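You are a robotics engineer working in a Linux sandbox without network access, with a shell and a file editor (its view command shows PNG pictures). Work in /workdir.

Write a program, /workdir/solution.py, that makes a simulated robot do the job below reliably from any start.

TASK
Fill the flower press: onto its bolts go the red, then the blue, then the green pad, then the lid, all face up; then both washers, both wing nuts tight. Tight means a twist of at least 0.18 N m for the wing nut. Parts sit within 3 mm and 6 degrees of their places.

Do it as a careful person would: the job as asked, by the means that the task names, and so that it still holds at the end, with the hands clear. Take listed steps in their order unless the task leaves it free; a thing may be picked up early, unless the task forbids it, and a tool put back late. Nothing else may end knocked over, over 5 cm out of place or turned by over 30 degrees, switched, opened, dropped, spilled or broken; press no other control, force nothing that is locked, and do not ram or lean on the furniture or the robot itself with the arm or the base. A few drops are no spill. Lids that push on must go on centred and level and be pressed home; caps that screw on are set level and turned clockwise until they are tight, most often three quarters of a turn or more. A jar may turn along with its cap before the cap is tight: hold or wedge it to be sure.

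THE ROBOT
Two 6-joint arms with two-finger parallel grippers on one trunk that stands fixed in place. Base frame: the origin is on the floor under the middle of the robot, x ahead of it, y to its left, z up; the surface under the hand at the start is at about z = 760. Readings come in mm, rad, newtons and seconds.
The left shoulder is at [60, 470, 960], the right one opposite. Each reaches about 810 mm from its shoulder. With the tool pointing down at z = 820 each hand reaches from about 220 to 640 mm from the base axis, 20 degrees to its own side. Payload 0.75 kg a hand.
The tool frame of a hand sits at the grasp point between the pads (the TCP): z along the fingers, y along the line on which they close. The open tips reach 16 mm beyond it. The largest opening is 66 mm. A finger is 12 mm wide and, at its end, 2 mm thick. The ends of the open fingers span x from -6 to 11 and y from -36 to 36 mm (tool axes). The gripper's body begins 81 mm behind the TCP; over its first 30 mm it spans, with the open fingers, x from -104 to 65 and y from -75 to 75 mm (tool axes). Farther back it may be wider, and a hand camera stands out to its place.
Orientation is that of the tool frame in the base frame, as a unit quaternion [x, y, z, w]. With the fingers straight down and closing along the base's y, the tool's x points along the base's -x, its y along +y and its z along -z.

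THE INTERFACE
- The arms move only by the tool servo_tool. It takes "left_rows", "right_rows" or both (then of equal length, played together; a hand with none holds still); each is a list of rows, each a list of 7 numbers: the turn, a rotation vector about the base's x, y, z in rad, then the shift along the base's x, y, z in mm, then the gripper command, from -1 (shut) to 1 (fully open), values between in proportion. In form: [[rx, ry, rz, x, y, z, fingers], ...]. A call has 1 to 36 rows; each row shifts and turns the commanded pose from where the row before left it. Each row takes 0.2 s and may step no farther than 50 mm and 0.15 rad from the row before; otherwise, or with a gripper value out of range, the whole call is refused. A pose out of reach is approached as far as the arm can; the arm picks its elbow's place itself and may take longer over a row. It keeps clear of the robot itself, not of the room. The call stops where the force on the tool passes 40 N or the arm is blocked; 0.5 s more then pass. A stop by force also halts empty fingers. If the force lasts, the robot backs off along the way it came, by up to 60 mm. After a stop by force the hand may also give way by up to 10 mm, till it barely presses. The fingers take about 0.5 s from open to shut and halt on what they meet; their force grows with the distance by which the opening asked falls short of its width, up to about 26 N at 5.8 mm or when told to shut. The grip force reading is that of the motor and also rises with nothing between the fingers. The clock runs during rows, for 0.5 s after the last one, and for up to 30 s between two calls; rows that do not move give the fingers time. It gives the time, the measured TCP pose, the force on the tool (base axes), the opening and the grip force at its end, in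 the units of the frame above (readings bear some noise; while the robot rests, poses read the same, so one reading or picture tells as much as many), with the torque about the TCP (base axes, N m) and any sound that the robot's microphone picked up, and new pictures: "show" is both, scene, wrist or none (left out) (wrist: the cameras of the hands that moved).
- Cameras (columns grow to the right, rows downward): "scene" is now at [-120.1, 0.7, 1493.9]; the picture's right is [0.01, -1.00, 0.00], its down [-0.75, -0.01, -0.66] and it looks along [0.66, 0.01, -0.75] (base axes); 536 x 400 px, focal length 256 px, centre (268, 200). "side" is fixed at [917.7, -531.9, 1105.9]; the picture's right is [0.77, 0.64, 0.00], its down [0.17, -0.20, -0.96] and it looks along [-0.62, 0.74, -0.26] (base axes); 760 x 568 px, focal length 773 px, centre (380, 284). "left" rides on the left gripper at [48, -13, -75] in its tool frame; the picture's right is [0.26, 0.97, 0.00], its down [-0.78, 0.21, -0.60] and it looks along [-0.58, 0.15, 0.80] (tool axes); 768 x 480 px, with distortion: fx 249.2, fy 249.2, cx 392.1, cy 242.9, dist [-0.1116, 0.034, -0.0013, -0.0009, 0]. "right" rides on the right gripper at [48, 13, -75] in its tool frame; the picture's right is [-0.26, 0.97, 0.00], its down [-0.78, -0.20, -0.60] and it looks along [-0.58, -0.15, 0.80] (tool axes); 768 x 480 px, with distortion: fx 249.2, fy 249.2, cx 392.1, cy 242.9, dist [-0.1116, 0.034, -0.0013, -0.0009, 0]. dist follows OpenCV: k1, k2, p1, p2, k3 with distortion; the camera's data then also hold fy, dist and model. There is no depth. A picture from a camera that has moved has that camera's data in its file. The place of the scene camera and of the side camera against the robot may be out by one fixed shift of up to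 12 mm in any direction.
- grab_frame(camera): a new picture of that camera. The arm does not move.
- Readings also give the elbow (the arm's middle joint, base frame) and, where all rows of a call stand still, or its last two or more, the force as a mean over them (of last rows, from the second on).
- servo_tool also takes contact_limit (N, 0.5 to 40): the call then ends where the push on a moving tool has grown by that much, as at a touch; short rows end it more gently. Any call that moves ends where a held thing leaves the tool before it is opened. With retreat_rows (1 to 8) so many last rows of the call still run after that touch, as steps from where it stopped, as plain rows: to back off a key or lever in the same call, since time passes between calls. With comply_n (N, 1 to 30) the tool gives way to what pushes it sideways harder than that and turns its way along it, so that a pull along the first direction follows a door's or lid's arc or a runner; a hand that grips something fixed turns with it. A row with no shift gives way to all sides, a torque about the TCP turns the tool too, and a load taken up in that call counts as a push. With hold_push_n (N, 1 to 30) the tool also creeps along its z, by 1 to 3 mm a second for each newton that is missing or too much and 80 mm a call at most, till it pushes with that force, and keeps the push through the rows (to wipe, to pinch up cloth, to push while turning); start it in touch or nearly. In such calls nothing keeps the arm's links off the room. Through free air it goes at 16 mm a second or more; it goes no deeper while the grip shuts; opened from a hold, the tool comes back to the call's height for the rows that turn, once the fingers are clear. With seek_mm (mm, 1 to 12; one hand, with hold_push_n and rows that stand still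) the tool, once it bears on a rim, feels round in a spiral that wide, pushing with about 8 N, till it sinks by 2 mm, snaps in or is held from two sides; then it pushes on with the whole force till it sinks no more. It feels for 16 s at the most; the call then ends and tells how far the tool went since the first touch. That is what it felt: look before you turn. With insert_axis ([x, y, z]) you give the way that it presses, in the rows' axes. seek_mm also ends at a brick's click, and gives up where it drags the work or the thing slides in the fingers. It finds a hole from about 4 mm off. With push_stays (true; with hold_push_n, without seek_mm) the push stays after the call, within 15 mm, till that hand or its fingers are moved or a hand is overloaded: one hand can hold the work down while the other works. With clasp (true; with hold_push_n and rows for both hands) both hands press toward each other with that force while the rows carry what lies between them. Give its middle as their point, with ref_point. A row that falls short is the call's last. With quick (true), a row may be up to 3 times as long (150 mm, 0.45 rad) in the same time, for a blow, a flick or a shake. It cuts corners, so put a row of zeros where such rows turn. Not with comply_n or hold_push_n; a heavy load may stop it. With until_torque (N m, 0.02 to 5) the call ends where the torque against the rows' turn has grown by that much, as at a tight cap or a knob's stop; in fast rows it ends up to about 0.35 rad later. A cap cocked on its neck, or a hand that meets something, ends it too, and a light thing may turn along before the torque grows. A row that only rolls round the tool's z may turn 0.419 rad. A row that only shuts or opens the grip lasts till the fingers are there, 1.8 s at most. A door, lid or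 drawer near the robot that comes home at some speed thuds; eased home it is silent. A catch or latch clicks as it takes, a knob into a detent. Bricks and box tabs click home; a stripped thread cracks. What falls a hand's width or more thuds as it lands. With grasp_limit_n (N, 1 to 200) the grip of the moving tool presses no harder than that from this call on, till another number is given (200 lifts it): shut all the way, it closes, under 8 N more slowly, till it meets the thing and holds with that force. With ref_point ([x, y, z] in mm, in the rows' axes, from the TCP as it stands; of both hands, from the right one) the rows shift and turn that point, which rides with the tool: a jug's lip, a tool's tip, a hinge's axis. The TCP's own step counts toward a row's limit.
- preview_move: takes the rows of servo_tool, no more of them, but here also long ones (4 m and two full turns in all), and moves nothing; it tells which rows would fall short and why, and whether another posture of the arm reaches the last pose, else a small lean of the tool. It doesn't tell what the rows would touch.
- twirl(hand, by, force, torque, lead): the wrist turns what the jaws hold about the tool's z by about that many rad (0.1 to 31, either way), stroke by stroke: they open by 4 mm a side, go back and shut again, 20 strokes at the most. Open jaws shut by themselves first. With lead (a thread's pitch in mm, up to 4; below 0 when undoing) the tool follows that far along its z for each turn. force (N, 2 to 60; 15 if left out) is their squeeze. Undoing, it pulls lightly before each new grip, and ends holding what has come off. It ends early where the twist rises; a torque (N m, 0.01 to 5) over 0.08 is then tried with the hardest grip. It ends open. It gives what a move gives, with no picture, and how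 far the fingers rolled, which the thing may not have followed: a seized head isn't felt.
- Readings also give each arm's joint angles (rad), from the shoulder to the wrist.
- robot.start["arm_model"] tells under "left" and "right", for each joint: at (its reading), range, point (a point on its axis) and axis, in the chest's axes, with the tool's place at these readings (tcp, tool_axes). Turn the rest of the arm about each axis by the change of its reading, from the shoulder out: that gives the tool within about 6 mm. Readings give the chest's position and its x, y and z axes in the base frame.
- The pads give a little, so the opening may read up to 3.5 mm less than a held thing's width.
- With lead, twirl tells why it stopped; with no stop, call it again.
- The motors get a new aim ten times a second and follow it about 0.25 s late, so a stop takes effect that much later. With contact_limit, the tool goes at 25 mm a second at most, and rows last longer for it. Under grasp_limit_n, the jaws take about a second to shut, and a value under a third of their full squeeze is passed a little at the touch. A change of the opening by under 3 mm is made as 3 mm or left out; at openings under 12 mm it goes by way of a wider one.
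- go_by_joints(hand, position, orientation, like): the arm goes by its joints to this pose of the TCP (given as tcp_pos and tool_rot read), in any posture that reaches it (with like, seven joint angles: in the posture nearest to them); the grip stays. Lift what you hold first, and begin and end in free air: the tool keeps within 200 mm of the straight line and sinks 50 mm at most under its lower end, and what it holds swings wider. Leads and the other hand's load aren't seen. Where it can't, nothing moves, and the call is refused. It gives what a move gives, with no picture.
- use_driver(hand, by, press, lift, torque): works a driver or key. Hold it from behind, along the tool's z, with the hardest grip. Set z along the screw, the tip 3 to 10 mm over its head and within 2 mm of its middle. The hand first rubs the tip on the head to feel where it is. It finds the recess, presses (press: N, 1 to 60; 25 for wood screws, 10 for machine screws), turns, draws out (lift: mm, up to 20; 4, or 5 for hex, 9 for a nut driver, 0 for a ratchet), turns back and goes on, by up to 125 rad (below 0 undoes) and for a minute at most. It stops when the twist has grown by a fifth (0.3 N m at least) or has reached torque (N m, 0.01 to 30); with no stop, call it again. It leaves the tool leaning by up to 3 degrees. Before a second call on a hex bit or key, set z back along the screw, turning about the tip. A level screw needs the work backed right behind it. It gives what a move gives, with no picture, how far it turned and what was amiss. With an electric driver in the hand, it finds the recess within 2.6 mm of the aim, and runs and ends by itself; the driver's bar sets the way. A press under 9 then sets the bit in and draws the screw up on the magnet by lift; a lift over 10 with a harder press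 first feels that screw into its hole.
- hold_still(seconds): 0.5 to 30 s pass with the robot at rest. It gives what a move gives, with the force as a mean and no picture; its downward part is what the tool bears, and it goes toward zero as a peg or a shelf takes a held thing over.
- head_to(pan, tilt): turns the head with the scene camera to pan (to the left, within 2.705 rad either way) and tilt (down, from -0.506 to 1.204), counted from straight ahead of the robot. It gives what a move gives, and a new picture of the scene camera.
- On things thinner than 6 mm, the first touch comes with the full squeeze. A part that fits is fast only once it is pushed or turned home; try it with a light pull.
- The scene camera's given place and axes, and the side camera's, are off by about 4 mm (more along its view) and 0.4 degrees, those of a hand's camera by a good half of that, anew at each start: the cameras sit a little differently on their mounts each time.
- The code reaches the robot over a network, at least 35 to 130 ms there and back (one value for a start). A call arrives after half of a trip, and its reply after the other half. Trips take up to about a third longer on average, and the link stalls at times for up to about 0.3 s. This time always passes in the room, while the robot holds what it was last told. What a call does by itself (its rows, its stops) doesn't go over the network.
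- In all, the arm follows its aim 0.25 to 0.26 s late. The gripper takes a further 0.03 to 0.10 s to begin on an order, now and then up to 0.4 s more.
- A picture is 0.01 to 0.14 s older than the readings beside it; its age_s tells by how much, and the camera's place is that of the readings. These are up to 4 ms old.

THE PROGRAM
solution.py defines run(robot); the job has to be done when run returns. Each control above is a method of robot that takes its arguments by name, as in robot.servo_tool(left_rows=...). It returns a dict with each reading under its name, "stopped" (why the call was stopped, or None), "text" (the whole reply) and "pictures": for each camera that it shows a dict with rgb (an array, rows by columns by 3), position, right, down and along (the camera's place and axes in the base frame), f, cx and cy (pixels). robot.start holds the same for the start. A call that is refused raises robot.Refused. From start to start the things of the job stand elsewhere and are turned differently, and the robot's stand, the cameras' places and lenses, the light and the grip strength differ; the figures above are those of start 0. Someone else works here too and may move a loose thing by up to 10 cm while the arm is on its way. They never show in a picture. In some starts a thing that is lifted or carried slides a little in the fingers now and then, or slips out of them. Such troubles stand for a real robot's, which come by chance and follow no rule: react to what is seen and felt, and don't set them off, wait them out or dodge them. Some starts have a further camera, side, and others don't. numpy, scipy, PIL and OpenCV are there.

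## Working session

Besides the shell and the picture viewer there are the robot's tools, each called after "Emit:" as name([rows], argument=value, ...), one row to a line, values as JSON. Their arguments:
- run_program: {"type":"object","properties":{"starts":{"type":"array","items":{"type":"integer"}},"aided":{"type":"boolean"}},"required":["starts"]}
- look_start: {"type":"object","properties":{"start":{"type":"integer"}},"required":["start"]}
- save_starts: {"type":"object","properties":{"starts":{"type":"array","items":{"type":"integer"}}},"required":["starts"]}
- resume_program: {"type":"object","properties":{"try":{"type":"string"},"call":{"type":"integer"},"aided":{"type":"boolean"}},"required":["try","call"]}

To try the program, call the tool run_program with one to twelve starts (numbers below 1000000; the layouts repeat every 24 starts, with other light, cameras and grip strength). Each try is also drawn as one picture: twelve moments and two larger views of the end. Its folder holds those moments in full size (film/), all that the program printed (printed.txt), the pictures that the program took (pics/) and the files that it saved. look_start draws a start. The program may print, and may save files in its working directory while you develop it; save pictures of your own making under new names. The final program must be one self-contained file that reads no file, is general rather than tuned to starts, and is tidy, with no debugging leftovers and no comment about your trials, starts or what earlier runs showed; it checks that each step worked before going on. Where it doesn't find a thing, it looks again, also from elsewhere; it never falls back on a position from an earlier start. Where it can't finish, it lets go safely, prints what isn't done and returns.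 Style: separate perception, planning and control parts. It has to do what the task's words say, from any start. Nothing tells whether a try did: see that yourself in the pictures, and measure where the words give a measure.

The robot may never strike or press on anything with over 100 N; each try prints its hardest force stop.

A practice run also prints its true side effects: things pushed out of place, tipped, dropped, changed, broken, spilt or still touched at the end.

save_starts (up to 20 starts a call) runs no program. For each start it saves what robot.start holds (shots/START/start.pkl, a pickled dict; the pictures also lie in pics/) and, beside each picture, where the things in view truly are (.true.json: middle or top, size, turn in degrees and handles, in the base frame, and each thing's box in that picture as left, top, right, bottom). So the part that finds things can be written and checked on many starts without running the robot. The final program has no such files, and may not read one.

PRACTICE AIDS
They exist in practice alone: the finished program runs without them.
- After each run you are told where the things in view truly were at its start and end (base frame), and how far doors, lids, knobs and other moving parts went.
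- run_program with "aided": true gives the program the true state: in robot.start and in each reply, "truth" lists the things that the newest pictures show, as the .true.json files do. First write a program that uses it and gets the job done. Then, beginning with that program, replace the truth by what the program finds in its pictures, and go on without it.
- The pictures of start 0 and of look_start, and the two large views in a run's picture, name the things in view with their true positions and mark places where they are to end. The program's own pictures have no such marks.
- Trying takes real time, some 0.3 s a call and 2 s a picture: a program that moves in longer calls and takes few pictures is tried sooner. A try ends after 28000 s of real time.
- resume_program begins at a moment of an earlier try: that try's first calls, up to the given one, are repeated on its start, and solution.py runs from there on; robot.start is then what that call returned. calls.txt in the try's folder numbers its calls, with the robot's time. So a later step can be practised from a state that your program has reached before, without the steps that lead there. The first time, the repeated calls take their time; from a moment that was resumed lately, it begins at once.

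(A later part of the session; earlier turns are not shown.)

```bash
cd /workdir && ls -la . src dev && wc -l src/*.py
```

```text
.:
total 92
drwxr-xr-x  9 agent agent  4096 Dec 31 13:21 .
drwxr-xr-x 22 root  root   4096 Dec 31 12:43 ..
drwxr-xr-x  2 agent agent  4096 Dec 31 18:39 dev
drwxr-xr-x  2 agent agent  4096 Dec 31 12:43 pics
drwxr-xr-x 36 agent agent  4096 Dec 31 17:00 runs
drwxr-xr-x 34 agent agent  4096 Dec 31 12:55 shots
-rw-r--r--  1 agent agent 53470 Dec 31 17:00 solution.py
drwxr-xr-x  2 agent agent  4096 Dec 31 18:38 src
drwxr-xr-x  3 agent agent  4096 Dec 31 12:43 start0
drwxr-xr-x  2 agent agent  4096 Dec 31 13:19 viz

dev:
total 240
drwxr-xr-x 2 agent agent   4096 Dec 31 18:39 .
drwxr-xr-x 9 agent agent   4096 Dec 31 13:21 ..
-rw-r--r-- 1 agent agent   1773 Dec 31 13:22 ba0.py
-rw-r--r-- 1 agent agent   3976 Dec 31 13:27 ba1.py
-rw-r--r-- 1 agent agent 152544 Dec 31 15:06 cal.pkl
-rw-r--r-- 1 agent agent   3006 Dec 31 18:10 core.py
-rw-r--r-- 1 agent agent   2935 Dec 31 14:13 core0.py
-rw-r--r-- 1 agent agent   4240 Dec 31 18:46 dry.py
-rw-r--r-- 1 agent agent   1442 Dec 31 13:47 em.py
-rw-r--r-- 1 agent agent   2673 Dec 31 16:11 exp_base.py
-rw-r--r-- 1 agent agent   1248 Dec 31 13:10 kin.py
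-rw-r--r-- 1 agent agent   2337 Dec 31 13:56 logwrap.py
-rwxr-xr-x 1 agent agent    202 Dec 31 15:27 mkexp.sh
-rw-r--r-- 1 agent agent    726 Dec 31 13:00 montage.py
-rw-r--r-- 1 agent agent   1104 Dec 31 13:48 ov.py
-rw-r--r-- 1 agent agent    796 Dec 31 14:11 rl.py
-rw-r--r-- 1 agent agent    882 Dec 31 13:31 sag.py
-rw-r--r-- 1 agent agent   1414 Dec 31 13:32 sag2.py
-rw-r--r-- 1 agent agent   1570 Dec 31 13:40 sag3.py
-rw-r--r-- 1 agent agent    458 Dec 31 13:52 sh.py
-rw-r--r-- 1 agent agent   7316 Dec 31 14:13 shapes_old.py

src:
total 148
drwxr-xr-x 2 agent agent  4096 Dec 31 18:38 .
drwxr-xr-x 9 agent agent  4096 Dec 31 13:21 ..
-rw-r--r-- 1 agent agent   624 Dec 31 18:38 00_head.py
-rw-r--r-- 1 agent agent  2714 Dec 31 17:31 10_geometry.py
-rw-r--r-- 1 agent agent  3650 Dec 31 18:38 15_kinematics.py
-rw-r--r-- 1 agent agent 16862 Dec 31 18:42 20_shapes.py
-rw-r--r-- 1 agent agent 15396 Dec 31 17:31 30_pictures.py
-rw-r--r-- 1 agent agent  5855 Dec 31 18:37 35_filter.py
-rw-r--r-- 1 agent agent 16147 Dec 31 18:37 40_scene.py
-rw-r--r-- 1 agent agent  4136 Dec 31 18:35 45_planning.py
-rw-r--r-- 1 agent agent 15275 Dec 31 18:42 46_planner.py
-rw-r--r-- 1 agent agent  9289 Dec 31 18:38 50_control.py
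-rw-r--r-- 1 agent agent  6225 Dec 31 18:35 60_looking.py
-rw-r--r-- 1 agent agent 12083 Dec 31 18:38 65_handling.py
-rw-r--r-- 1 agent agent  8392 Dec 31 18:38 70_job.py
    24 src/00_head.py
   108 src/10_geometry.py
    75 src/15_kinematics.py
   387 src/20_shapes.py
   278 src/30_pictures.py
   134 src/35_filter.py
   293 src/40_scene.py
    83 src/45_planning.py
   266 src/46_planner.py
   189 src/50_control.py
   131 src/60_looking.py
   253 src/65_handling.py
   184 src/70_job.py
  2405 total
```

```bash
cd /workdir && cat src/00_head.py src/10_geometry.py src/15_kinematics.py src/20_shapes.py
```

```text
"""Fill the flower press: three pads, the lid, two washers and two tight wing nuts.

Parts of this file: geometry, perception, planning, control and the job's steps.
Lengths are in mm and angles in rad; poses are 4 x 4 matrices in the robot's base frame.
"""
import contextlib
import functools
import itertools
from collections import namedtuple

import cv2
import numpy as np
from scipy import ndimage
from scipy.spatial import cKDTree
from scipy.spatial.transform import Rotation


class Setback(Exception):
    """A step didn't work out as planned."""


class NoPlan(Setback):
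    """No hand can do what a step asks."""


# ======================================================================================
# Geometry
# ======================================================================================

DEG = np.pi / 180
X_AXIS, Y_AXIS, UP = np.eye(3)


def unit(v):
    v = np.asarray(v, float)
    return v / np.maximum(np.linalg.norm(v, axis=-1, keepdims=True), 1e-12)


def wrap(angle, period=2 * np.pi):
    return (angle + period / 2) % period - period / 2


def skew(v):
    return np.array([[0, -v[2], v[1]], [v[2], 0, -v[0]], [-v[1], v[0], 0]], float)


def circle(n):
    angle = (np.arange(n) + 0.5) * 2 * np.pi / n
    return np.stack([np.cos(angle), np.sin(angle), np.zeros(n)], 1)


def turn(rotvec):
    return cv2.Rodrigues(np.asarray(rotvec, float))[0]


def rotvec_of(matrix):
    w = np.array([matrix[2, 1] - matrix[1, 2], matrix[0, 2] - matrix[2, 0], matrix[1, 0] - matrix[0, 1]]) / 2
    sine, cosine = np.linalg.norm(w), (np.trace(matrix) - 1) / 2
    if cosine < -0.9:
        return Rotation.from_matrix(matrix).as_rotvec()
    return w * (np.arctan2(sine, cosine) / sine if sine > 1e-9 else 1.0)


def pose(position=(0, 0, 0), rotation=None):
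    T = np.eye(4)
    T[:3, 3] = position
    if rotation is not None:
        T[:3, :3] = rotation
    return T


def level_pose(x, y, z, yaw):
    return pose((x, y, z), turn(UP * yaw))


def invert(T):
    return pose(-T[:3, :3].T @ T[:3, 3], T[:3, :3].T)


def apply(T, points):
    return np.asarray(points, float) @ T[:3, :3].T + T[:3, 3]


def shifted(T, by):
    return pose(T[:3, 3] + by, T[:3, :3])


def yaw_of(T):
    return np.arctan2(T[1, 0], T[0, 0])


def angle_between(a, b):
    return float(np.arccos(np.clip(unit(a) @ unit(b), -1, 1)))


def nudged(T, step):
    """T shifted by step[:3] and turned about its own origin by step[3:], both in base axes."""
    return pose(T[:3, 3] + step[:3], turn(step[3:]) @ T[:3, :3])


def step_between(A, B):
    """The step that nudges A onto B."""
    return np.concatenate([B[:3, 3] - A[:3, 3], rotvec_of(B[:3, :3] @ A[:3, :3].T)])


def carried_step(lever):
    """Matrix that maps a body's step at one point to its step at a point `lever` away."""
    M = np.eye(6)
    M[:3, 3:] = -skew(lever)
    return M


def spread(slide, lift, tilt, spin):
    """Covariance of a pose step, from standard deviations in mm and rad."""
    return np.diag(np.array([slide, slide, lift, tilt, tilt, spin], float) ** 2)


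def tilt_of(T):
    return angle_between(T[:3, 2], UP)


def flat_distance(a, b):
    return np.linalg.norm((np.asarray(a) - b)[..., :2], axis=-1)



def azimuth_of(v):
    return np.arctan2(v[1], v[0])


def ramp(value, zero, one):
    return np.clip((value - zero) / (one - zero), 0, 1)

JOINTS = [0, 1, 3, 4, 5, 6]         # the entries of a seven-angle reading that move


class Kinematics:
    """One arm. Joint angles are as read; `offsets` and the shift `stand` turn read poses into true ones."""

    def __init__(self, start, side):
        model, chest = start["arm_model"][side], np.array(start["chest position"])
        self.limits = np.array(model["range"])[JOINTS]
        self.offsets, self.stand = np.zeros(6), np.zeros(3)
        self._set_home(unit(np.array(model["axis"])[JOINTS]), np.array(model["point"])[JOINTS] + chest,
                       pose(model["tcp"] + chest, Rotation.from_matrix(np.array(model["tool_axes"]).T).as_matrix()))
        self._set_home(*self._chain(-np.array(model["at"])[JOINTS]))
        self.shoulder, elbow, wrist = self._points[[1, 2, 4]]
        self._links = elbow - self.shoulder, wrist - elbow
        self._length = np.linalg.norm(self._links, axis=1).sum()
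        self._wrist_in_tool = apply(invert(self._home), wrist)
        self.sense = -np.sign(self._axes[5] @ self._home[:3, 2])        # 1 if the last joint turns anticlockwise

    def _set_home(self, axes, points, tool):
        self._axes, self._points, self._home = axes, points, tool

    def _chain(self, q):
        R, t, axes, points = np.eye(3), np.zeros(3), np.empty((6, 3)), np.empty((6, 3))
        for i in range(6):
            axes[i], points[i] = R @ self._axes[i], R @ self._points[i] + t
            R = R @ turn(self._axes[i] * q[i])
            t = points[i] - R @ self._points[i]
        return axes, points, pose(t, R) @ self._home

    def read_tool(self, q):
        return self._chain(q)[2]

    def tool(self, q):
        return shifted(self._chain(q + self.offsets)[2], self.stand)

    def _to_wrist(self, tool):
        return apply(tool, self._wrist_in_tool) - self.stand - self.shoulder

    def slack(self, tool):
        """How much farther the arm could stretch."""
        return self._length - np.linalg.norm(self._to_wrist(tool))

    def jacobian(self, q, point):
        axes, points, _ = self._chain(q + self.offsets)
        return np.vstack([np.cross(axes, point - self.stand - points).T, axes.T])

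    def solve(self, tool, margin=0.06):
        """Joint angles for a true tool pose (elbow up, wrist bent down), or None."""
        a = self._axes
        wrist = self._to_wrist(tool)
        ahead = unit(np.cross(a[1], UP))
        upper, fore = (np.linalg.norm(link) for link in self._links)
        upper_rise, fore_rise = (np.arctan2(link[2], link @ ahead) for link in self._links)
        cosine = (wrist @ wrist - upper ** 2 - fore ** 2) / (2 * upper * fore)
        if not -0.95 < cosine < np.cos(0.3):
            return None
        bend = np.arccos(cosine)
        rise = np.arctan2(wrist[2], np.hypot(*wrist[:2])) + np.arctan2(fore * np.sin(bend), upper + fore * cosine)
        q = np.zeros(6)
        q[0] = wrap(np.arctan2(wrist[1], wrist[0]) - np.arctan2(ahead[1], ahead[0])) * np.sign(a[0, 2])
        q[1] = upper_rise - rise
        q[2] = wrap(bend - upper_rise + fore_rise)
        rest = (turn(a[0] * q[0]) @ turn(a[1] * q[1]) @ turn(a[2] * q[2])).T @ tool[:3, :3] @ self._home[:3, :3].T
        frame = np.array([a[3], a[4], np.cross(a[3], a[4])])
        rest = frame @ rest @ frame.T
        q[3] = np.arctan2(rest[1, 0], -rest[2, 0])
        q[4] = np.arccos(np.clip(rest[0, 0], -1, 1))
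        q[5] = np.arctan2(rest[0, 1], rest[0, 2]) * np.sign(a[5] @ a[3])
        q -= self.offsets
        if q[4] < 0.22 or abs(q[3]) > 2.3 or (q < self.limits[:, 0] + margin).any() or (q > self.limits[:, 1] - margin).any():
            return None
        return q


# ======================================================================================
# Perception 1: the shapes of the parts (origin in the middle of the underside, z up)
# ======================================================================================

TABLE_Z = 760.0
BOARD_Z, RACK_Z = 766.0, 773.0      # the drying board's floor and the top of its battens
SLAB_LENGTH, SLAB_WIDTH = 180.0, 50.0
PAD_HEIGHT, LID_HEIGHT, BASE_HEIGHT = 9.0, 12.0, 14.0
PAPER_LENGTH, PAPER_WIDTH = 132.2, 42.1
BOLT_X, BOLT_RADIUS, BOLT_TOP = 74.0, 3.0, 68.6
HOLE_RADIUS = 4.0
WASHER_RADIUS, WASHER_HEIGHT, WASHER_BORE = 10.0, 7.0, 3.35
HUB_RADIUS, HUB_HEIGHT, HUB_BORE = 6.5, 9.1, 3.35
WING = np.array([(5.0, 1.0), (10.7, 3.1), (17.0, 12.4), (15.2, 17.0), (13.0, 18.0), (8.4, 15.9), (5.0, 8.0)])
WING_TIP = 2
WING_THICKNESS = 3.2

# What an edge is expected to look like from its inner to its outer side.
ANY, DARK_INSIDE, BRIGHT_INSIDE = 0, 1, -1


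class Outline:
    """Sample points on the visible edges of a shape."""

    FIELDS = ("point", "tangent", "outward", "polarity", "weight", "part")

    def __init__(self):
        self._pieces = []

    def add(self, point, tangent, outward, polarity, weight, part):
        """The length of a tangent is that of the piece of edge which its point stands for."""
        n = len(point)
        self._pieces.append((point, np.broadcast_to(tangent, (n, 3)), np.broadcast_to(outward, (n, 3)),
                             np.full(n, polarity), np.full(n, float(weight)), np.full(n, part, dtype="U8")))

    def line(self, a, b, spacing, outward, polarity, weight, part):
        n = max(1, round(np.linalg.norm(b - a) / spacing))
        self.add(a + (b - a) * ((np.arange(n) + 0.5) / n)[:, None], (b - a) / n, outward, polarity, weight, part)

    def arc(self, centre, radius, polarity, weight, part, keep=None):
        n = round(2 * np.pi * radius / 1.4)
        radial = circle(n)
        if keep is not None:
            radial = radial[keep(radial)]
        self.add(centre + radius * radial, radial @ skew(-UP) * 1.4, radial, polarity, weight, part)

    def cylinder_sides(self, eye, foot, radius, low, high, part):
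        toward = (eye - foot) * [1, 1, 0]
        distance = np.linalg.norm(toward)
        if distance > 1.5 * radius and high - low > 0.5:
            for side in (-1, 1):
                radial = turn(UP * side * np.arccos(radius / distance)) @ (toward / distance)
                edge = foot + radius * radial
                self.line(edge + UP * low, edge + UP * high, 2.0, radial, ANY, 1.0, part)

    def ring(self, eye, solid, bore):
        foot, radius, toward = solid.foot, solid.radius, eye - solid.foot
        for z, face_shows in ((0, toward[2] < 0), (solid.height, toward[2] > solid.height)):
            self.arc(foot + UP * z, radius, ANY, 0.3 if face_shows else 1.0, "crease" if face_shows else "rim",
                     lambda radial: radial @ toward > radius)
            if face_shows:
                self.arc(foot + UP * z, radius, ANY, 1.0, "rim", lambda radial: radial @ toward < radius)
                self.arc(foot + UP * z, bore, ANY, 1.0, "hole")
        self.cylinder_sides(eye, foot, radius, 0, solid.height, "side")

    def prism(self, eye, solid, spacing, weight, part):
        corners, normals = solid.corners, solid.normals[2:]
        end_shows, side_shows = np.split(solid.normals @ eye > solid.offsets, [2])
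        for i, normal in enumerate(normals):
            a, b = corners[i], corners[(i + 1) % len(corners)]
            for lift, end_normal, shows in zip((0, solid.depth), solid.normals, end_shows):
                if shows and side_shows[i]:
                    self.line(a + lift, b + lift, spacing, normal, ANY, 0.4 * weight, "crease")
                elif shows or side_shows[i]:
                    self.line(a + lift, b + lift, spacing, normal if shows else end_normal, ANY,
                              weight if shows else 0.6 * weight, part)
            if side_shows[i] != side_shows[i - 1]:
                self.line(a, a + solid.depth, spacing, unit(normal + normals[i - 1]), ANY, 0.6 * weight, part)

    def done(self):
        for name, column in zip(self.FIELDS, zip(*self._pieces)):
            setattr(self, name, np.concatenate(column))
        return self

    def select(self, keep):
        for name in self.FIELDS:
            setattr(self, name, getattr(self, name)[keep])
        return self


class Prism:
    """A convex polygon drawn out along `depth`."""

    def __init__(self, corners, depth):
        self.corners, self.depth = corners, depth
        sides = unit(np.cross(np.roll(corners, -1, 0) - corners, depth))
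        sides *= np.sign(sides[0] @ (corners[0] - corners.mean(0)))
        self.normals = np.vstack([-unit(depth), unit(depth), sides])
        self.offsets = (self.normals * np.vstack([corners[0], corners[0] + depth, corners])).sum(1)
        self.hull = np.vstack([corners, corners + depth])

    @classmethod
    def board(cls, length, width, low, high, x=0.0, y=0.0):
        corners = np.array([[1, 1, 0], [-1, 1, 0], [-1, -1, 0], [1, -1, 0]]) * [length, width, 0] / 2
        return cls(corners + [x, y, low], UP * (high - low))

    def hides(self, eye, points):
        """For each point: does the sight line from the eye pass through this solid before it gets there?"""
        slope = (points - eye) @ self.normals.T
        slope[np.abs(slope) < 1e-9] = 1e-9
        at = (self.offsets - 0.05 - self.normals @ eye) / slope
        return np.where(slope < 0, at, 0).max(1) < np.where(slope > 0, at, 1).min(1)

    def gap(self, points):
        """At most the distance of each point from this solid; negative inside."""
        return (points @ self.normals.T - self.offsets).max(1)


class Cylinder:
    def __init__(self, foot, radius, height):
        self.foot, self.radius, self.height = foot, radius, height
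        self.hull = np.vstack([foot + circle(18) * radius + UP * z for z in (0, height)])

    def hides(self, eye, points):
        ray, eye = points - eye, eye - self.foot
        ray[np.abs(ray) < 1e-9] = 1e-9
        a, b, c = (ray[:, :2] ** 2).sum(1), ray[:, :2] @ eye[:2], eye[:2] @ eye[:2] - (self.radius - 0.05) ** 2
        root = np.sqrt(np.maximum(b * b - a * c, 0))
        low, high = np.sort([(0.05 - eye[2]) / ray[:, 2], (self.height - 0.05 - eye[2]) / ray[:, 2]], 0)
        return np.maximum((-b - root) / a, np.maximum(low, 0)) < np.minimum((-b + root) / a, np.minimum(high, 1))

    def gap(self, points):
        x, y, z = (points - self.foot).T
        return np.maximum(np.hypot(x, y) - self.radius, np.maximum(-z, z - self.height))


def shell(solid):
    """Points at most 9 mm apart all over the box that holds a solid."""
    low, high = solid.hull.min(0), solid.hull.max(0)
    grid = np.array(list(itertools.product(*(np.linspace(a, b, int((b - a) / 9) + 2) for a, b in zip(low, high)))))
    return grid[(np.isclose(grid, low) | np.isclose(grid, high)).any(1)]


class Shape:
    """`solids` fill it, `middle` is where to look, and `face` holds points of its top that show its `colour`.
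    A picture has to bear out the share `least_support` of its edges; `sure_support` leaves no doubt."""

    solids, middle, face, colour = (), None, None, None
    size, least_support, sure_support = SLAB_LENGTH, 0.6, 0.78

    @property
    def small(self):
        return self.size < SLAB_WIDTH

    @property
    def hull(self):
        return np.vstack([solid.hull for solid in self.solids])

    def skin(self):
        return np.vstack([shell(solid) for solid in self.solids])

    def hides(self, eye, points):
        return np.any([solid.hides(eye, points) for solid in self.solids], 0)

    def gap(self, points):
        return np.min([solid.gap(points) for solid in self.solids], 0)

    def resting(self, yaw, tip=0.0, roll=0.0):
        """Its pose on the plane z = 0 with its middle over the origin: rolled about its axis, tipped over, turned."""
        R = turn(UP * yaw) @ turn(X_AXIS * tip) @ turn(UP * roll)
        return pose(-np.append(R[:2] @ self.middle, (self.hull @ R[2]).min()), R)

    def rests(self):
        """The ways in which it can lie on a level surface."""
        return [self.resting(yaw) for yaw in np.arange(0, 180, 3) * DEG]

    def freedom(self, T):
        """Covariance of a pose that was matched as resting at T."""
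        return spread(3, 0.15, 0.002, 0.1)


class Slab(Shape):
    """A pad, with a paper window in a coloured frame, or the wooden lid."""

    def __init__(self, colour):
        self.colour, self.paper = colour, colour != "wood"
        self.height = PAD_HEIGHT if self.paper else LID_HEIGHT
        self.solids = [Prism.board(SLAB_LENGTH, SLAB_WIDTH, 0, self.height)]
        self.middle = UP * self.height
        along = (-84, -78, -72, 72, 78, 84) if self.paper else np.linspace(-84, 84, 15)
        self.face = np.array([(x, y, self.height) for x in along for y in (-19, -11, 11, 19)])

    def outline(self, eye):
        out = Outline()
        out.prism(eye, self.solids[0], 4.0, 1.0, "side")
        for x in (-BOLT_X, BOLT_X):
            out.arc(self.middle + X_AXIS * x, HOLE_RADIUS, ANY, 1.0, "hole")
        if self.paper:
            window = Prism.board(PAPER_LENGTH, PAPER_WIDTH, self.height, self.height + 1)
            for a, b, normal in zip(window.corners, np.roll(window.corners, -1, 0), window.normals[2:]):
                out.line(a, b, 4.0, normal, BRIGHT_INSIDE, 1.0, "paper")
        return out.done()


class Bolt(Shape):
    """One bolt, in the frame of the press; it is bare from the height `seat` up."""

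    size, least_support = 4 * BOLT_RADIUS, 0.4

    def __init__(self, x):
        self.foot, self.seat, self.washer = X_AXIS * x, BASE_HEIGHT, None
        self.tip = self.foot + UP * BOLT_TOP
        self.solids = [Cylinder(self.foot, BOLT_RADIUS, BOLT_TOP)]

    def add_washer(self):
        self.washer = Cylinder(self.foot + UP * self.seat, WASHER_RADIUS, WASHER_HEIGHT)
        self.solids.append(self.washer)
        self.seat += WASHER_HEIGHT

    def add_nut(self):
        self.solids.append(Cylinder(self.foot + UP * self.seat, *WING.max(0)))

    def trace(self, out, eye):
        out.cylinder_sides(eye, self.foot, BOLT_RADIUS, self.seat + 1, BOLT_TOP - 1, "bolt")
        out.arc(self.tip - UP * 0.3, BOLT_RADIUS - 0.3, ANY, 1.0, "tip", lambda radial: radial @ (eye - self.foot) < 0)
        if self.washer:
            out.ring(eye, self.washer, WASHER_BORE)
        return out

    def outline(self, eye):
        out = self.trace(Outline(), eye).done()
        return out.select((out.part == "tip") | ~self.hides(eye, out.point))


class Press(Shape):
    """The base with its bolts and all that is on them so far; `height` is that of the stack."""

    least_support, sure_support = 0.45, 0.6

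    def __init__(self):
        self.bolts = {"left": Bolt(BOLT_X), "right": Bolt(-BOLT_X)}
        self._set_top(Slab("wood"), BASE_HEIGHT)

    def _set_top(self, slab, height):
        self.height, self.colour, self.middle = height, slab.colour, UP * height
        self.face = slab.face + UP * (height - slab.height)
        self.stack = Prism.board(SLAB_LENGTH, SLAB_WIDTH, 0, height)
        for bolt in self.bolts.values():
            bolt.seat = height

    def add_slab(self, slab):
        self._set_top(slab, self.height + slab.height)

    @property
    def solids(self):
        return [self.stack] + [solid for bolt in self.bolts.values() for solid in bolt.solids]

    def outline(self, eye):
        out = Outline()
        out.prism(eye, self.stack, 4.0, 1.0, "side")
        for bolt in self.bolts.values():
            if not bolt.washer:
                bolt.trace(out, eye)
        return out.done()


class Washer(Shape):
    colour, size, height = "brass", 2 * WASHER_RADIUS, WASHER_HEIGHT
    solids = [Cylinder(UP * 0, WASHER_RADIUS, WASHER_HEIGHT)]
    middle, waist, width = UP * WASHER_HEIGHT, UP * WASHER_HEIGHT / 2, 2 * WASHER_RADIUS
    face = middle + circle(12) * (WASHER_RADIUS + WASHER_BORE) / 2
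    least_support, sure_support = 0.5, 0.7

    def outline(self, eye):
        out = Outline()
        out.ring(eye, self.solids[0], WASHER_BORE)
        return out.done()

    def rests(self):
        return [np.eye(4)] + [self.resting(yaw, np.pi / 2) for yaw in np.arange(0, 180, 15) * DEG]


class Nut(Shape):
    """The wings spread along x."""

    colour, size, height = "steel", 2 * WING[WING_TIP, 0], HUB_HEIGHT
    middle, waist, width = UP * 8.0, UP * WING[WING_TIP, 1], 2 * HUB_RADIUS
    face = np.array([(x * side, 0, z) for side in (-1, 1) for x, z in ((2, 4), (8, 6), (11, 10), (13, 14))], float)
    least_support, sure_support = 0.33, 0.48
    solids = [Cylinder(UP * 0, HUB_RADIUS, HUB_HEIGHT)] + [
        Prism(np.insert(WING * [side, 1], 1, -WING_THICKNESS / 2, 1), Y_AXIS * WING_THICKNESS) for side in (-1, 1)]

    def outline(self, eye):
        out = Outline()
        out.ring(eye, self.solids[0], HUB_BORE)
        for wing in self.solids[1:]:
            out.prism(eye, wing, 1.5, 1.0, "wing")
        out.done()
        return out.select(~self.hides(eye, out.point))

    def rests(self):
        """It stands, lies on its hub with level wings or one wing down, or leans on both wings."""
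        lying = np.array([(90, 0), (90, -15), (90, 15), (119, 0)]) * DEG
        return ([self.resting(yaw) for yaw in np.arange(0, 180, 7.5) * DEG]
                + [self.resting(yaw, *angles) for yaw in np.arange(0, 360, 10) * DEG for angles in lying])

    def freedom(self, T):
        if T[2, 2] > 0.7:
            return spread(3, 0.15, 0.005, 0.1)
        roll = np.append(np.zeros(3), 0.15 * T[:3, 2])
        return spread(3, 0.3, 0.02, 0.1) + np.outer(roll, roll)


class Rack(Shape):
    """The drying board, on whose battens the pads lie."""

    solids = [Prism.board(410, 136, 0, BOARD_Z - TABLE_Z)] + [
        Prism.board(8, 136, 0, RACK_Z - TABLE_Z, x) for x in (-159, -55, 55, 159)]


class Stand(Shape):
    """The plate that carries the robot's arms, in the base frame."""

    solids = [Prism.board(370, 1300, 0, 840)]


FULL_OPENING = 66.0
FINGERTIP = np.array([3.0, 0.0, 15.8])      # between the tips, in the tool's frame
# Cuts through a finger: place along the tool's z, half width, inner and outer side beyond the opening.
FINGER_CUTS = np.array([(FINGERTIP[2], 4.7, 0.1, 3), (-45, 23.3, 4.8, 21), (-55, 30, 5.5, 29), (-81, 26, 7, 40)])


def finger_corners(cuts, opening, side):
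    return np.array([(FINGERTIP[0] + sx * half, side * (opening / 2 + y), z)
                     for z, half, inner, outer in cuts for sx in (-1, 1) for y in (inner, outer)])


class OpenFingers(Shape):
    """The edges of the fingers' ends that their own camera sees, in the tool's frame."""

    size = FULL_OPENING
    EDGES = np.array([[(8.89, 2.88, 13.48), (13.07, 11.08, -6.52), (1, 1, 0.5)],
                      [(7.6, -0.18, 14.98), (-0.2, -0.18, 14.98), (0, 0, 1)],
                      [(-1.71, -0.03, 13.48), (-15.91, 3.85, -26.52), (-1, -1, 0)]])

    def outline(self, eye):
        out = Outline()
        for side in (-1, 1):
            for a, b, outward in self.EDGES * [1, side, 1]:
                gap = Y_AXIS * side * FULL_OPENING / 2
                out.line(a + gap, b + gap, 1.5, outward, DARK_INSIDE, 1.0, "finger")
        return out.done()



class Gripper(Shape):
    """A hand in its tool's frame; `skin` holds points all over it."""

    size = 240.0
    BODY = [Prism.board(56, 150, -100, -71, 2), Prism.board(30, 56, -95, -64, 51),
            Prism.board(60, 60, -150, -86, -76), Prism.board(80, 64, -230, -100, -5)]
    BODY_CORNERS = np.vstack([solid.hull for solid in BODY])

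    def __init__(self, opening):
        profile = np.array([(FINGERTIP[0] + sx * FINGER_CUTS[i, 1], 0, FINGER_CUTS[i, 0])
                            for i, sx in ((0, -1), (0, 1), (2, 1), (3, 1), (3, -1), (2, -1))])
        self.solids = self.BODY + [Prism(profile + Y_AXIS * side * opening / 2, Y_AXIS * side * 12) for side in (-1, 1)]
        cuts = np.concatenate([np.linspace(a, b, n) for a, b, n in zip(FINGER_CUTS, FINGER_CUTS[1:], (17, 3, 5))])
        skin = []
        for side in (-1, 1):
            sections = finger_corners(cuts, opening, side).reshape(-1, 4, 3)
            skin += [np.linspace(sections[:, a], sections[:, b], n).reshape(-1, 3)
                     for a, b, n in ((0, 2, 7), (1, 3, 7), (0, 1, 3), (2, 3, 3))]
        self.skin = np.vstack(skin + [shell(solid) for solid in self.BODY])


@functools.lru_cache(maxsize=None)
def gripper(opening):
    return Gripper(opening)


class Sweep(Shape):
    """The room that a hand takes while it turns a nut on the press, about the bolt's foot."""

    solids = [Cylinder(UP * low, radius, 300) for low, radius in ((60, 48), (110, 82), (145, 116))]
```

```bash
cd /workdir && cat src/30_pictures.py src/35_filter.py
```

```text
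# ======================================================================================
# Perception 2: pictures
# ======================================================================================

class HandCamera:
    """The lens of a hand's camera, its place on the tool, and what the fingers hide from it."""

    def __init__(self, start, side):
        self.side, picture = side, start["pictures"][side]
        self.rows, self.columns = picture["rgb"].shape[:2]
        self.focal = np.array([picture["f"], picture["fy"]])
        self.centre = np.array([picture["cx"], picture["cy"]]) - 0.5
        self.distortion = picture["dist"][:4]
        axes = Rotation.from_matrix(np.array([picture["right"], picture["down"], picture["along"]]).T)
        tool = pose(start[side + "_tcp_pos"], Rotation.from_quat(start[side + "_tool_rot"]).as_matrix())
        self.mount = invert(tool) @ pose(picture["position"], axes.as_matrix())

    def project(self, points):
        x, y = (points[:, :2] / np.maximum(points[:, 2:], 1.0)).T
        k1, k2, p1, p2 = self.distortion
        r = x * x + y * y
        gain = 1 + k1 * r + k2 * r * r
        bent = np.stack([x * gain + 2 * p1 * x * y + p2 * (r + 2 * x * x),
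                         y * gain + p1 * (r + 2 * y * y) + 2 * p2 * x * y], 1)
        return np.clip(bent * self.focal + self.centre, -5000, 5000)

    def clear_pixels(self, opening):
        """Mask of the pixels that look past the fingers."""
        mask = np.zeros((self.rows, self.columns), np.uint8)
        mask[3:-3, 3:-3] = 1
        if opening is None:
            return mask.astype(bool)
        swollen = FINGER_CUTS + np.outer([1, 2, 3, 3], [0, 1, -1, 1]) + [0.7, 0, 0, 0]
        cuts = np.concatenate([np.linspace(a, b, 6) for a, b in zip(swollen, swollen[1:])])
        for side, i in itertools.product((-1, 1), range(len(cuts) - 1)):
            corners = apply(invert(self.mount), finger_corners(cuts[i:i + 2], opening, side))
            points = np.concatenate([corners * share + corner * (1 - share) for corner in corners for share in (0.25, 0.5)])
            points = points[np.hypot(points[:, 0], points[:, 1]) < 3 * points[:, 2]]
            if len(points) > 2:
                cv2.fillConvexPoly(mask, cv2.convexHull(self.project(points).round().astype(np.int32)), 0)
        return mask.astype(bool)

    def sees(self, place, points, clear, blockers):
        """Which points it sees from the pose `place`, through the clear pixels and past the (shape, pose) pairs."""
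        ahead = apply(invert(place), points)
        column, row = self.project(ahead).round().astype(int).T
        seen = (ahead[:, 2] > 25) & clear[np.clip(row, 0, self.rows - 1), np.clip(column, 0, self.columns - 1)]
        for shape, T in blockers:
            back = invert(T)
            eye, local = apply(back, place[:3, 3]), apply(back, points)
            near = seen & (np.linalg.norm(np.cross(unit(local - eye), eye), axis=1) < shape.size)
            if near.any():
                seen[near] = ~shape.hides(eye, local[near])
        return seen


def sample(image, pixels, interpolation=cv2.INTER_LINEAR):
    grid = np.asarray(pixels, np.float32)
    values = cv2.remap(image, grid if grid.ndim == 3 else grid[:, None], None, interpolation,
                       borderMode=cv2.BORDER_REPLICATE)
    return values if grid.ndim == 3 else values[:, 0]


# Hue and its spread in degrees, least saturation, least brightness.
COLOURS = {"red": (2, 7, 0.45, 0.5), "blue": (222, 12, 0.45, 0.5), "green": (139, 18, 0.2, 0.45),
           "wood": (31, 5, 0.3, 0.6), "brass": (47, 9, 0.56, 0.3)}


def likeness(colour, rgb):
    """How well (0 to 1) pixels match a colour; the table's white is (1, 1, 1)."""
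    hue, saturation, value = cv2.cvtColor(rgb.reshape(1, -1, 3).astype(np.float32), cv2.COLOR_RGB2HSV)[0].T
    if colour == "steel":
        match = ramp(saturation, 0.32, 0.2)
    else:
        middle, spread, least_saturation, least_value = COLOURS[colour]
        match = (ramp(np.abs(wrap(hue - middle, 360)), spread + 4, spread)
                 * ramp(saturation, least_saturation - 0.08, least_saturation) * ramp(value, least_value - 0.1, least_value))
    return match.reshape(rgb.shape[:-1])


def crowded(edges):
    """Which points have another edge so close beside them that the picture can't tell the two apart."""
    i, j = cKDTree(edges.pixel).query_pairs(6.0, output_type="ndarray").T
    beside = (np.abs(((edges.pixel[i] - edges.pixel[j]) * edges.across[i]).sum(1)) < 2.5) \
        & (np.abs((edges.along[i] * edges.along[j]).sum(1)) > 0.93) \
        & (np.linalg.norm(np.cross(edges.point[i] - edges.point[j], unit(edges.tangent[i])), axis=1) > 2)
    return np.isin(np.arange(len(edges.pixel)), [i[beside], j[beside]])


class View:
    """One picture of a hand's camera. `pose` is the best guess of where the camera was,
    and `in_the_way` holds shape and pose of the other hand and of what this one carried."""

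    def __init__(self, raw, camera, q, opening, in_the_way=()):
        self.raw, self.camera, self.side, self.q, self.pose = raw, camera, camera.side, q, None
        self.clear, self.in_the_way = camera.clear_pixels(opening), list(in_the_way)
        shown = self.rgb[self.clear][::7]
        pale = shown[np.argsort(shown.min(1))[-len(shown) // 4:]]
        self.white = np.median(pale, 0)
        self.grain = max(float(np.median(np.linalg.norm(np.diff(self.tones, axis=1), axis=2)[self.clear[:, 1:]])), 1.0)

    @functools.lru_cache(maxsize=4)
    def _smoothed(self):
        rgb = cv2.GaussianBlur(self.raw.astype(np.float32), (0, 0), 0.6)
        return rgb, cv2.cvtColor(rgb, cv2.COLOR_RGB2YCrCb) * np.float32([1, 1.4, 1.4])

    @property
    def rgb(self):
        return self._smoothed()[0]

    @property
    def tones(self):
        return self._smoothed()[1]

    @property
    def eye(self):
        return self.pose[:3, 3]

    def pixels(self, points):
        return self.camera.project(apply(invert(self.pose), points))

    def sees(self, points, blockers=()):
        return self.camera.sees(self.pose, points, self.clear, blockers)

    def colour_share(self, shape, T, blockers=()):
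        points = apply(T, shape.face)
        points = points[self.sees(points, blockers)]
        if len(points) < 3:
            return 0.0
        return float(likeness(shape.colour, sample(self.rgb, self.pixels(points)) / self.white).mean())

    def expected_edges(self, shape, T, blockers=()):
        """The shape's outline at pose T, with its pixels and how they move across the edge as T is nudged."""
        edges = shape.outline(apply(invert(T), self.eye))
        edges.select(self.sees(apply(T, edges.point), blockers))
        points = apply(T, edges.point)
        edges.pixel = self.pixels(points)
        slope = np.stack([self.pixels(points + 0.01 * axis) - edges.pixel for axis in np.eye(3)], 2) / 0.01
        along, out = (np.einsum("nij,nj->ni", slope, v @ T[:3, :3].T) for v in (edges.tangent, edges.outward))
        edges.along = unit(along)
        across = edges.along[:, ::-1] * [1, -1]
        edges.across = across * np.where((across * out).sum(1) < 0, -1, 1)[:, None]
        edges.weight = edges.weight * np.minimum(np.linalg.norm(along, axis=1) / 3, 1)
        edges.weight *= np.where(crowded(edges), np.where(np.isin(edges.part, ("crease", "hole")), 0.0, 0.5), 1.0)
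        shift = np.einsum("nij,ni->nj", slope, edges.across)
        edges.jacobian = np.hstack([shift, np.cross(points - T[:3, 3], shift)])
        return edges

    def nearest_edges(self, edges, reach):
        """For each expected edge point: how many pixels outward the picture has an edge, and how clear it is (0 to 1)."""
        steps = np.arange(-reach - 1.5, reach + 1.51, 0.25)
        middle = edges.pixel[:, None] + steps[None, :, None] * edges.across[:, None]
        lanes = [sample(self.tones, middle + side * edges.along[:, None], cv2.INTER_CUBIC) for side in (-0.7, 0, 0.7)]
        profile = sum(lanes) / 3
        rise = (profile[:, 4:] - profile[:, :-4])[:, 4:-4]
        strength = np.linalg.norm(rise, axis=2) * (edges.polarity[:, None] * rise[..., 0] >= 0)
        sideways = np.linalg.norm(lanes[2] - lanes[0], axis=2)[:, 6:-6] / 1.4
        clearness = strength ** 2 / (strength ** 2 + 4 * sideways ** 2 + (1.5 * self.grain) ** 2)
        peak = (strength[:, 1:-1] > strength[:, :-2]) & (strength[:, 1:-1] >= strength[:, 2:])
        merit = peak * (clearness * np.sqrt(strength) * np.exp(-0.5 * (steps[6:-6] / (0.6 * reach)) ** 2))[:, 1:-1]
        i, j = np.arange(len(merit)), merit.argmax(1) + 1
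        before, at, after = strength[i, j - 1], strength[i, j], strength[i, j + 1]
        offset = steps[j + 6] + 0.25 * np.clip((before - after) / (2 * np.minimum(before - 2 * at + after, -1e-6)), -0.5, 0.5)
        inner, outer = profile[i, j, 0], profile[i, j + 12, 0]
        glare = 0.45 * (inner - outer) / (inner + outer + 1)        # the bright side of an edge spreads
        return offset - glare, clearness[i, j] * (merit.max(1) > 0)

    def plan(self, low, cells, cell, z):
        """The picture as a map of the level plane at height z (rows along x), and which cells it shows."""
        x, y = np.meshgrid(low[0] + cell * np.arange(cells[0]), low[1] + cell * np.arange(cells[1]), indexing="ij")
        points = np.stack([x.ravel(), y.ravel(), np.full(x.size, z)], 1)
        return sample(self.rgb, self.pixels(points).reshape(*x.shape, 2)), self.sees(points).reshape(x.shape)


class Sighting:
    """A shape fitted to the edges in one view; beforehand its pose is `guess`, with the given covariance."""

    PIXEL_NOISE, SWELL_NOISE = 0.35, 0.15

    def __init__(self, view, shape, start, guess, covariance, blockers=()):
        self.pose, self.support, self.amount = start, 0.0, 0.0
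        prior = np.linalg.inv(covariance)
        for reach in (4, 3, 2, 1.5, 1.5):
            edges = view.expected_edges(shape, self.pose, blockers)
            if len(edges.point) < 8:
                self.support = self.amount = 0.0
                return
            offset, clearness = view.nearest_edges(edges, reach)
            weight = edges.weight * clearness / (1 + (offset / (0.35 * reach)) ** 2)
            self._edges, self._offset, self._weight = edges, offset, weight
            self._agreement = clearness * np.exp(-0.5 * (offset / 0.7) ** 2)
            self.in_camera = invert(view.pose) @ self.pose
            rows, values = self.equations()
            self.pose = nudged(self.pose, np.linalg.solve(rows.T @ rows + prior,
                                                          rows.T @ values + prior @ step_between(self.pose, guess)))
        self.amount = float(self._edges.weight.sum())
        self.support = self.support_of()

    def support_of(self, *parts):
        """The share of the expected edges, or of some parts of them, that the picture bears out."""
        weight = self._edges.weight * (np.isin(self._edges.part, parts) if parts else 1.0)
        return float(weight @ self._agreement / (weight.sum() + 0.5))

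    def equations(self):
        """Six equations of unit noise for the step from the fitted pose to the true one."""
        weight = self._weight / self.PIXEL_NOISE ** 2
        table = np.column_stack([np.ones(len(weight)), self._edges.jacobian, self._offset]) * np.sqrt(weight)[:, None]
        reduced = np.linalg.qr(np.vstack([table, np.eye(1, 8) / self.SWELL_NOISE]), mode="r")
        return reduced[1:7, 1:7], reduced[1:7, 7]

    def neighbours(self, covariance):
        """Poses whose outlines lie a few pixels off this one, in the directions that the covariance allows."""
        root = np.linalg.cholesky(covariance)
        _, effects, directions = np.linalg.svd(self._edges.jacobian @ root / np.sqrt(len(self._offset)), False)
        return [nudged(self.pose, root @ direction * sign * min(2.5 / effect, 2))
                for effect, direction in zip(effects, directions) if effect > 0.5 for sign in (-1, 1)]


def best_sighting(view, shape, guesses, covariance, blockers=()):
    """Fits from each guess, then hops from the best fit to its neighbours for as long as that helps."""
    best, guess = max(((Sighting(view, shape, T, T, covariance, blockers), T) for T in guesses),
                      key=lambda pair: pair[0].support)
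    for _ in range(3):
        if not 0.15 < best.support < 0.85:
            break
        hop = max([best] + [Sighting(view, shape, T, guess, covariance, blockers) for T in best.neighbours(covariance)],
                  key=lambda sighting: sighting.support)
        gain, best = hop.support - best.support, hop
        if gain < 0.02:
            break
    return best


def direction_field(tones, floor):
    """Per pixel the doubled direction of the colour gradient, of length about 1 on an edge and 0 off it."""
    gx, gy = (cv2.Sobel(tones, cv2.CV_32F, *order, scale=1 / 8) for order in ((0, 1), (1, 0)))
    xx, xy, yy = (gx * gx).sum(2), (gx * gy).sum(2), (gy * gy).sum(2)
    energy = xx + yy
    return np.stack([xx - yy, 2 * xy], 2) / (0.5 * (energy + cv2.dilate(energy, np.ones((3, 3)))) + floor ** 2)[..., None]


def match_poses(view, shape, guesses, radius, count):
    """Slides each guess over its level plane by up to `radius`; returns the poses that match the view best."""
    centre = np.mean([apply(T, shape.middle) for T in guesses], 0)
    cell = max(np.linalg.norm(centre - view.eye) / view.camera.focal[0] * 0.9, shape.size / 70)
    half, slide = int(0.7 * shape.size / cell) + 3, int(radius / cell) + 1
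    rgb, shown = view.plan(centre[:2] - (half + slide) * cell, [2 * (half + slide) + 1] * 2, cell, centre[2])
    field = direction_field(cv2.cvtColor(rgb, cv2.COLOR_RGB2YCrCb), 1.5 * view.grain)
    image = (np.dstack([field, likeness(shape.colour, rgb / view.white) - 0.6]) * shown[..., None]).astype(np.float32)

    def on_plane(points):
        ray = points - view.eye
        return ((view.eye + ray * (centre[2] - view.eye[2]) / ray[:, 2:])[:, :2] - centre[:2]) / cell + half

    found = []
    for T in guesses:
        edges = shape.outline(apply(invert(T), view.eye))
        at = on_plane(apply(T, edges.point))
        dx, dy = (on_plane(apply(T, edges.point + edges.tangent)) - at).T
        length = np.hypot(dx, dy) + 1e-9
        weight = edges.weight / length / (edges.weight @ length)
        template = np.zeros((2 * half + 1, 2 * half + 1, 3), np.float32)
        for places, values in ((at, np.stack([(dy * dy - dx * dx) * weight, -2 * dx * dy * weight, 0 * dx], 1)),
                               (on_plane(apply(T, shape.face)), [0, 0, 0.6 / len(shape.face)])):
            np.add.at(template, tuple(np.clip(places.round().astype(int), 0, 2 * half).T), values)
        score = cv2.matchTemplate(image, template, cv2.TM_CCORR)
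        for _ in range(2):
            row, column = np.unravel_index(score.argmax(), score.shape)
            found.append((score[row, column], shifted(T, np.array([row - slide, column - slide, 0]) * cell)))
            cv2.circle(score, (int(column), int(row)), half // 3, -9, -1)
    best = []
    for score, T in sorted(found, key=lambda entry: -entry[0]):
        if score > 0.1 and len(best) < count and all(
                np.abs(apply(T, shape.face) - apply(other, shape.face)).max() > 3 + 0.04 * shape.size for other in best):
            best.append(T)
    return best


# ======================================================================================
# Perception 3: one Kalman filter for the arms' errors and the places of the parts
# ======================================================================================

SIDES = ("left", "right")


class Part:
    """A thing of the job and where it is believed to be. `trail` is where to look first once it has no pose."""

    def __init__(self, name, shape):
        self.name, self.shape, self.pose, self.slot = name, shape, None, None
        self.sure, self.trail = False, None

    @property
    def middle(self):
        return apply(self.pose, self.shape.middle)

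    def lose(self, trail):
        self.pose, self.sure, self.trail = None, False, trail


class Estimator:
    """The state holds the small error of the newest view, then for each arm its joint offsets,
    the shift of its stand and its camera's mount, and then the pose of each part."""

    VIEW_ERROR = spread(0.25, 0.25, 0.0012, 0.0012)
    ARM_ERROR = np.array([0.009] * 3 + [0.04] * 3 + [6, 6, 3] + [2.5] * 3 + [0.005] * 3)

    def __init__(self, kinematics, cameras):
        self.kinematics, self.cameras, self.parts = kinematics, cameras, []
        self.cov = np.zeros((36, 36))
        self.view, self.view_error = None, np.zeros(6)
        self.doubt_arms()

    def doubt_arms(self):
        self._restart(slice(6, 36), np.diag(np.tile(self.ARM_ERROR, 2) ** 2))

    def forget_arms(self):
        for kinematics in self.kinematics.values():
            kinematics.offsets[:], kinematics.stand[:] = 0, 0
        self.doubt_arms()

    def _restart(self, slot, covariance):
        self.cov[slot], self.cov[:, slot] = 0, 0
        self.cov[slot, slot] = covariance

    def begin(self, view):
        self.view, self.view_error = view, np.zeros(6)
        self._restart(slice(0, 6), self.VIEW_ERROR)
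        self._place_view()

    def _place_view(self):
        view = self.view
        view.pose = nudged(self.kinematics[view.side].tool(view.q) @ view.camera.mount, self.view_error)

    def put(self, part, T, covariance):
        """Forget what was known of the part's place and start from this one."""
        if part.slot is None:
            part.slot = slice(len(self.cov), len(self.cov) + 6)
            self.cov = np.pad(self.cov, (0, 6))
            self.parts.append(part)
        part.pose = T
        self._restart(part.slot, covariance)

    def loosen(self, part, covariance):
        self.cov[part.slot, part.slot] += covariance

    def _apparent_step(self, point, part=None):
        """How a pose at this point seems to move in the newest view as the state changes."""
        view = self.view
        kinematics, first = self.kinematics[view.side], 6 + 15 * SIDES.index(view.side)
        J = np.eye(6, len(self.cov))
        J[:, first:first + 15] = np.hstack([kinematics.jacobian(view.q, view.eye), np.eye(6, 3),
                                            np.kron(np.eye(2), kinematics.tool(view.q)[:3, :3])])
        J = -carried_step(point - view.eye) @ J
        if part is not None:
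            J[:, part.slot] = np.eye(6)
        return J

    def doubt(self, point, part=None):
        """Covariance, as the newest view has it, of the part's pose or of a known pose at this point."""
        J = self._apparent_step(point, part)
        return J @ self.cov @ J.T

    def absorb(self, part, sighting, play=0.08):
        """Take in a sighting from the newest view, unless it contradicts what is known.
        The edges seen may lie off the part's model by `play`."""
        rows, values = sighting.equations()
        H = rows @ self._apparent_step(part.pose[:3, 3], part)
        residual = values + rows @ step_between(part.pose, self.view.pose @ sighting.in_camera)
        angle = 2 * play / part.shape.size
        S = H @ self.cov @ H.T + np.eye(6) + rows @ spread(play, play, 2 * angle, angle) @ rows.T
        credible = residual @ np.linalg.solve(S, residual) < 60
        if credible:
            self._update(H, residual, S)
        return credible

    def anchor(self, part):
        """Pictures can't tell where the whole scene lies on the floor: take the part's present place as exact."""
        H = np.eye(len(self.cov))[part.slot][[0, 1, 5]]
        self._update(H, np.zeros(3), H @ self.cov @ H.T)

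    def absorb_fingers(self, side, rgb):
        """Measure a camera's mount against the fully open fingers in its picture."""
        camera, first = self.cameras[side], 15 + 15 * SIDES.index(side)
        view = View(rgb, camera, None, None)
        view.pose = camera.mount
        J = -carried_step(-view.eye) @ np.eye(6, len(self.cov), first)
        starts = [pose((x, y, 0)) for x in (-3, 0, 3) for y in (-3, 0, 3)]
        sighting = best_sighting(view, OpenFingers(), starts, spread(3, 3, 0.006, 0.006))
        if sighting.support > 0.7:
            rows, values = sighting.equations()
            H = rows @ J
            self._update(H, values + rows @ step_between(np.eye(4), view.pose @ sighting.in_camera),
                         H @ self.cov @ H.T + np.eye(6) + rows @ spread(0.15, 0.3, 0.002, 0.002) @ rows.T)

    def _update(self, H, residual, S):
        gain = np.linalg.solve(S, H @ self.cov).T
        self.cov -= gain @ S @ gain.T
        self.cov = (self.cov + self.cov.T) / 2
        step = gain @ residual
        self.view_error += step[:6]
        for side, change in zip(SIDES, step[6:36].reshape(2, 15)):
            self.kinematics[side].offsets += change[:6]
            self.kinematics[side].stand += change[6:9]
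            self.cameras[side].mount = nudged(self.cameras[side].mount, change[9:])
        for known in self.parts:
            if known.pose is not None:
                known.pose = nudged(known.pose, step[known.slot])
        if self.view:
            self._place_view()
```

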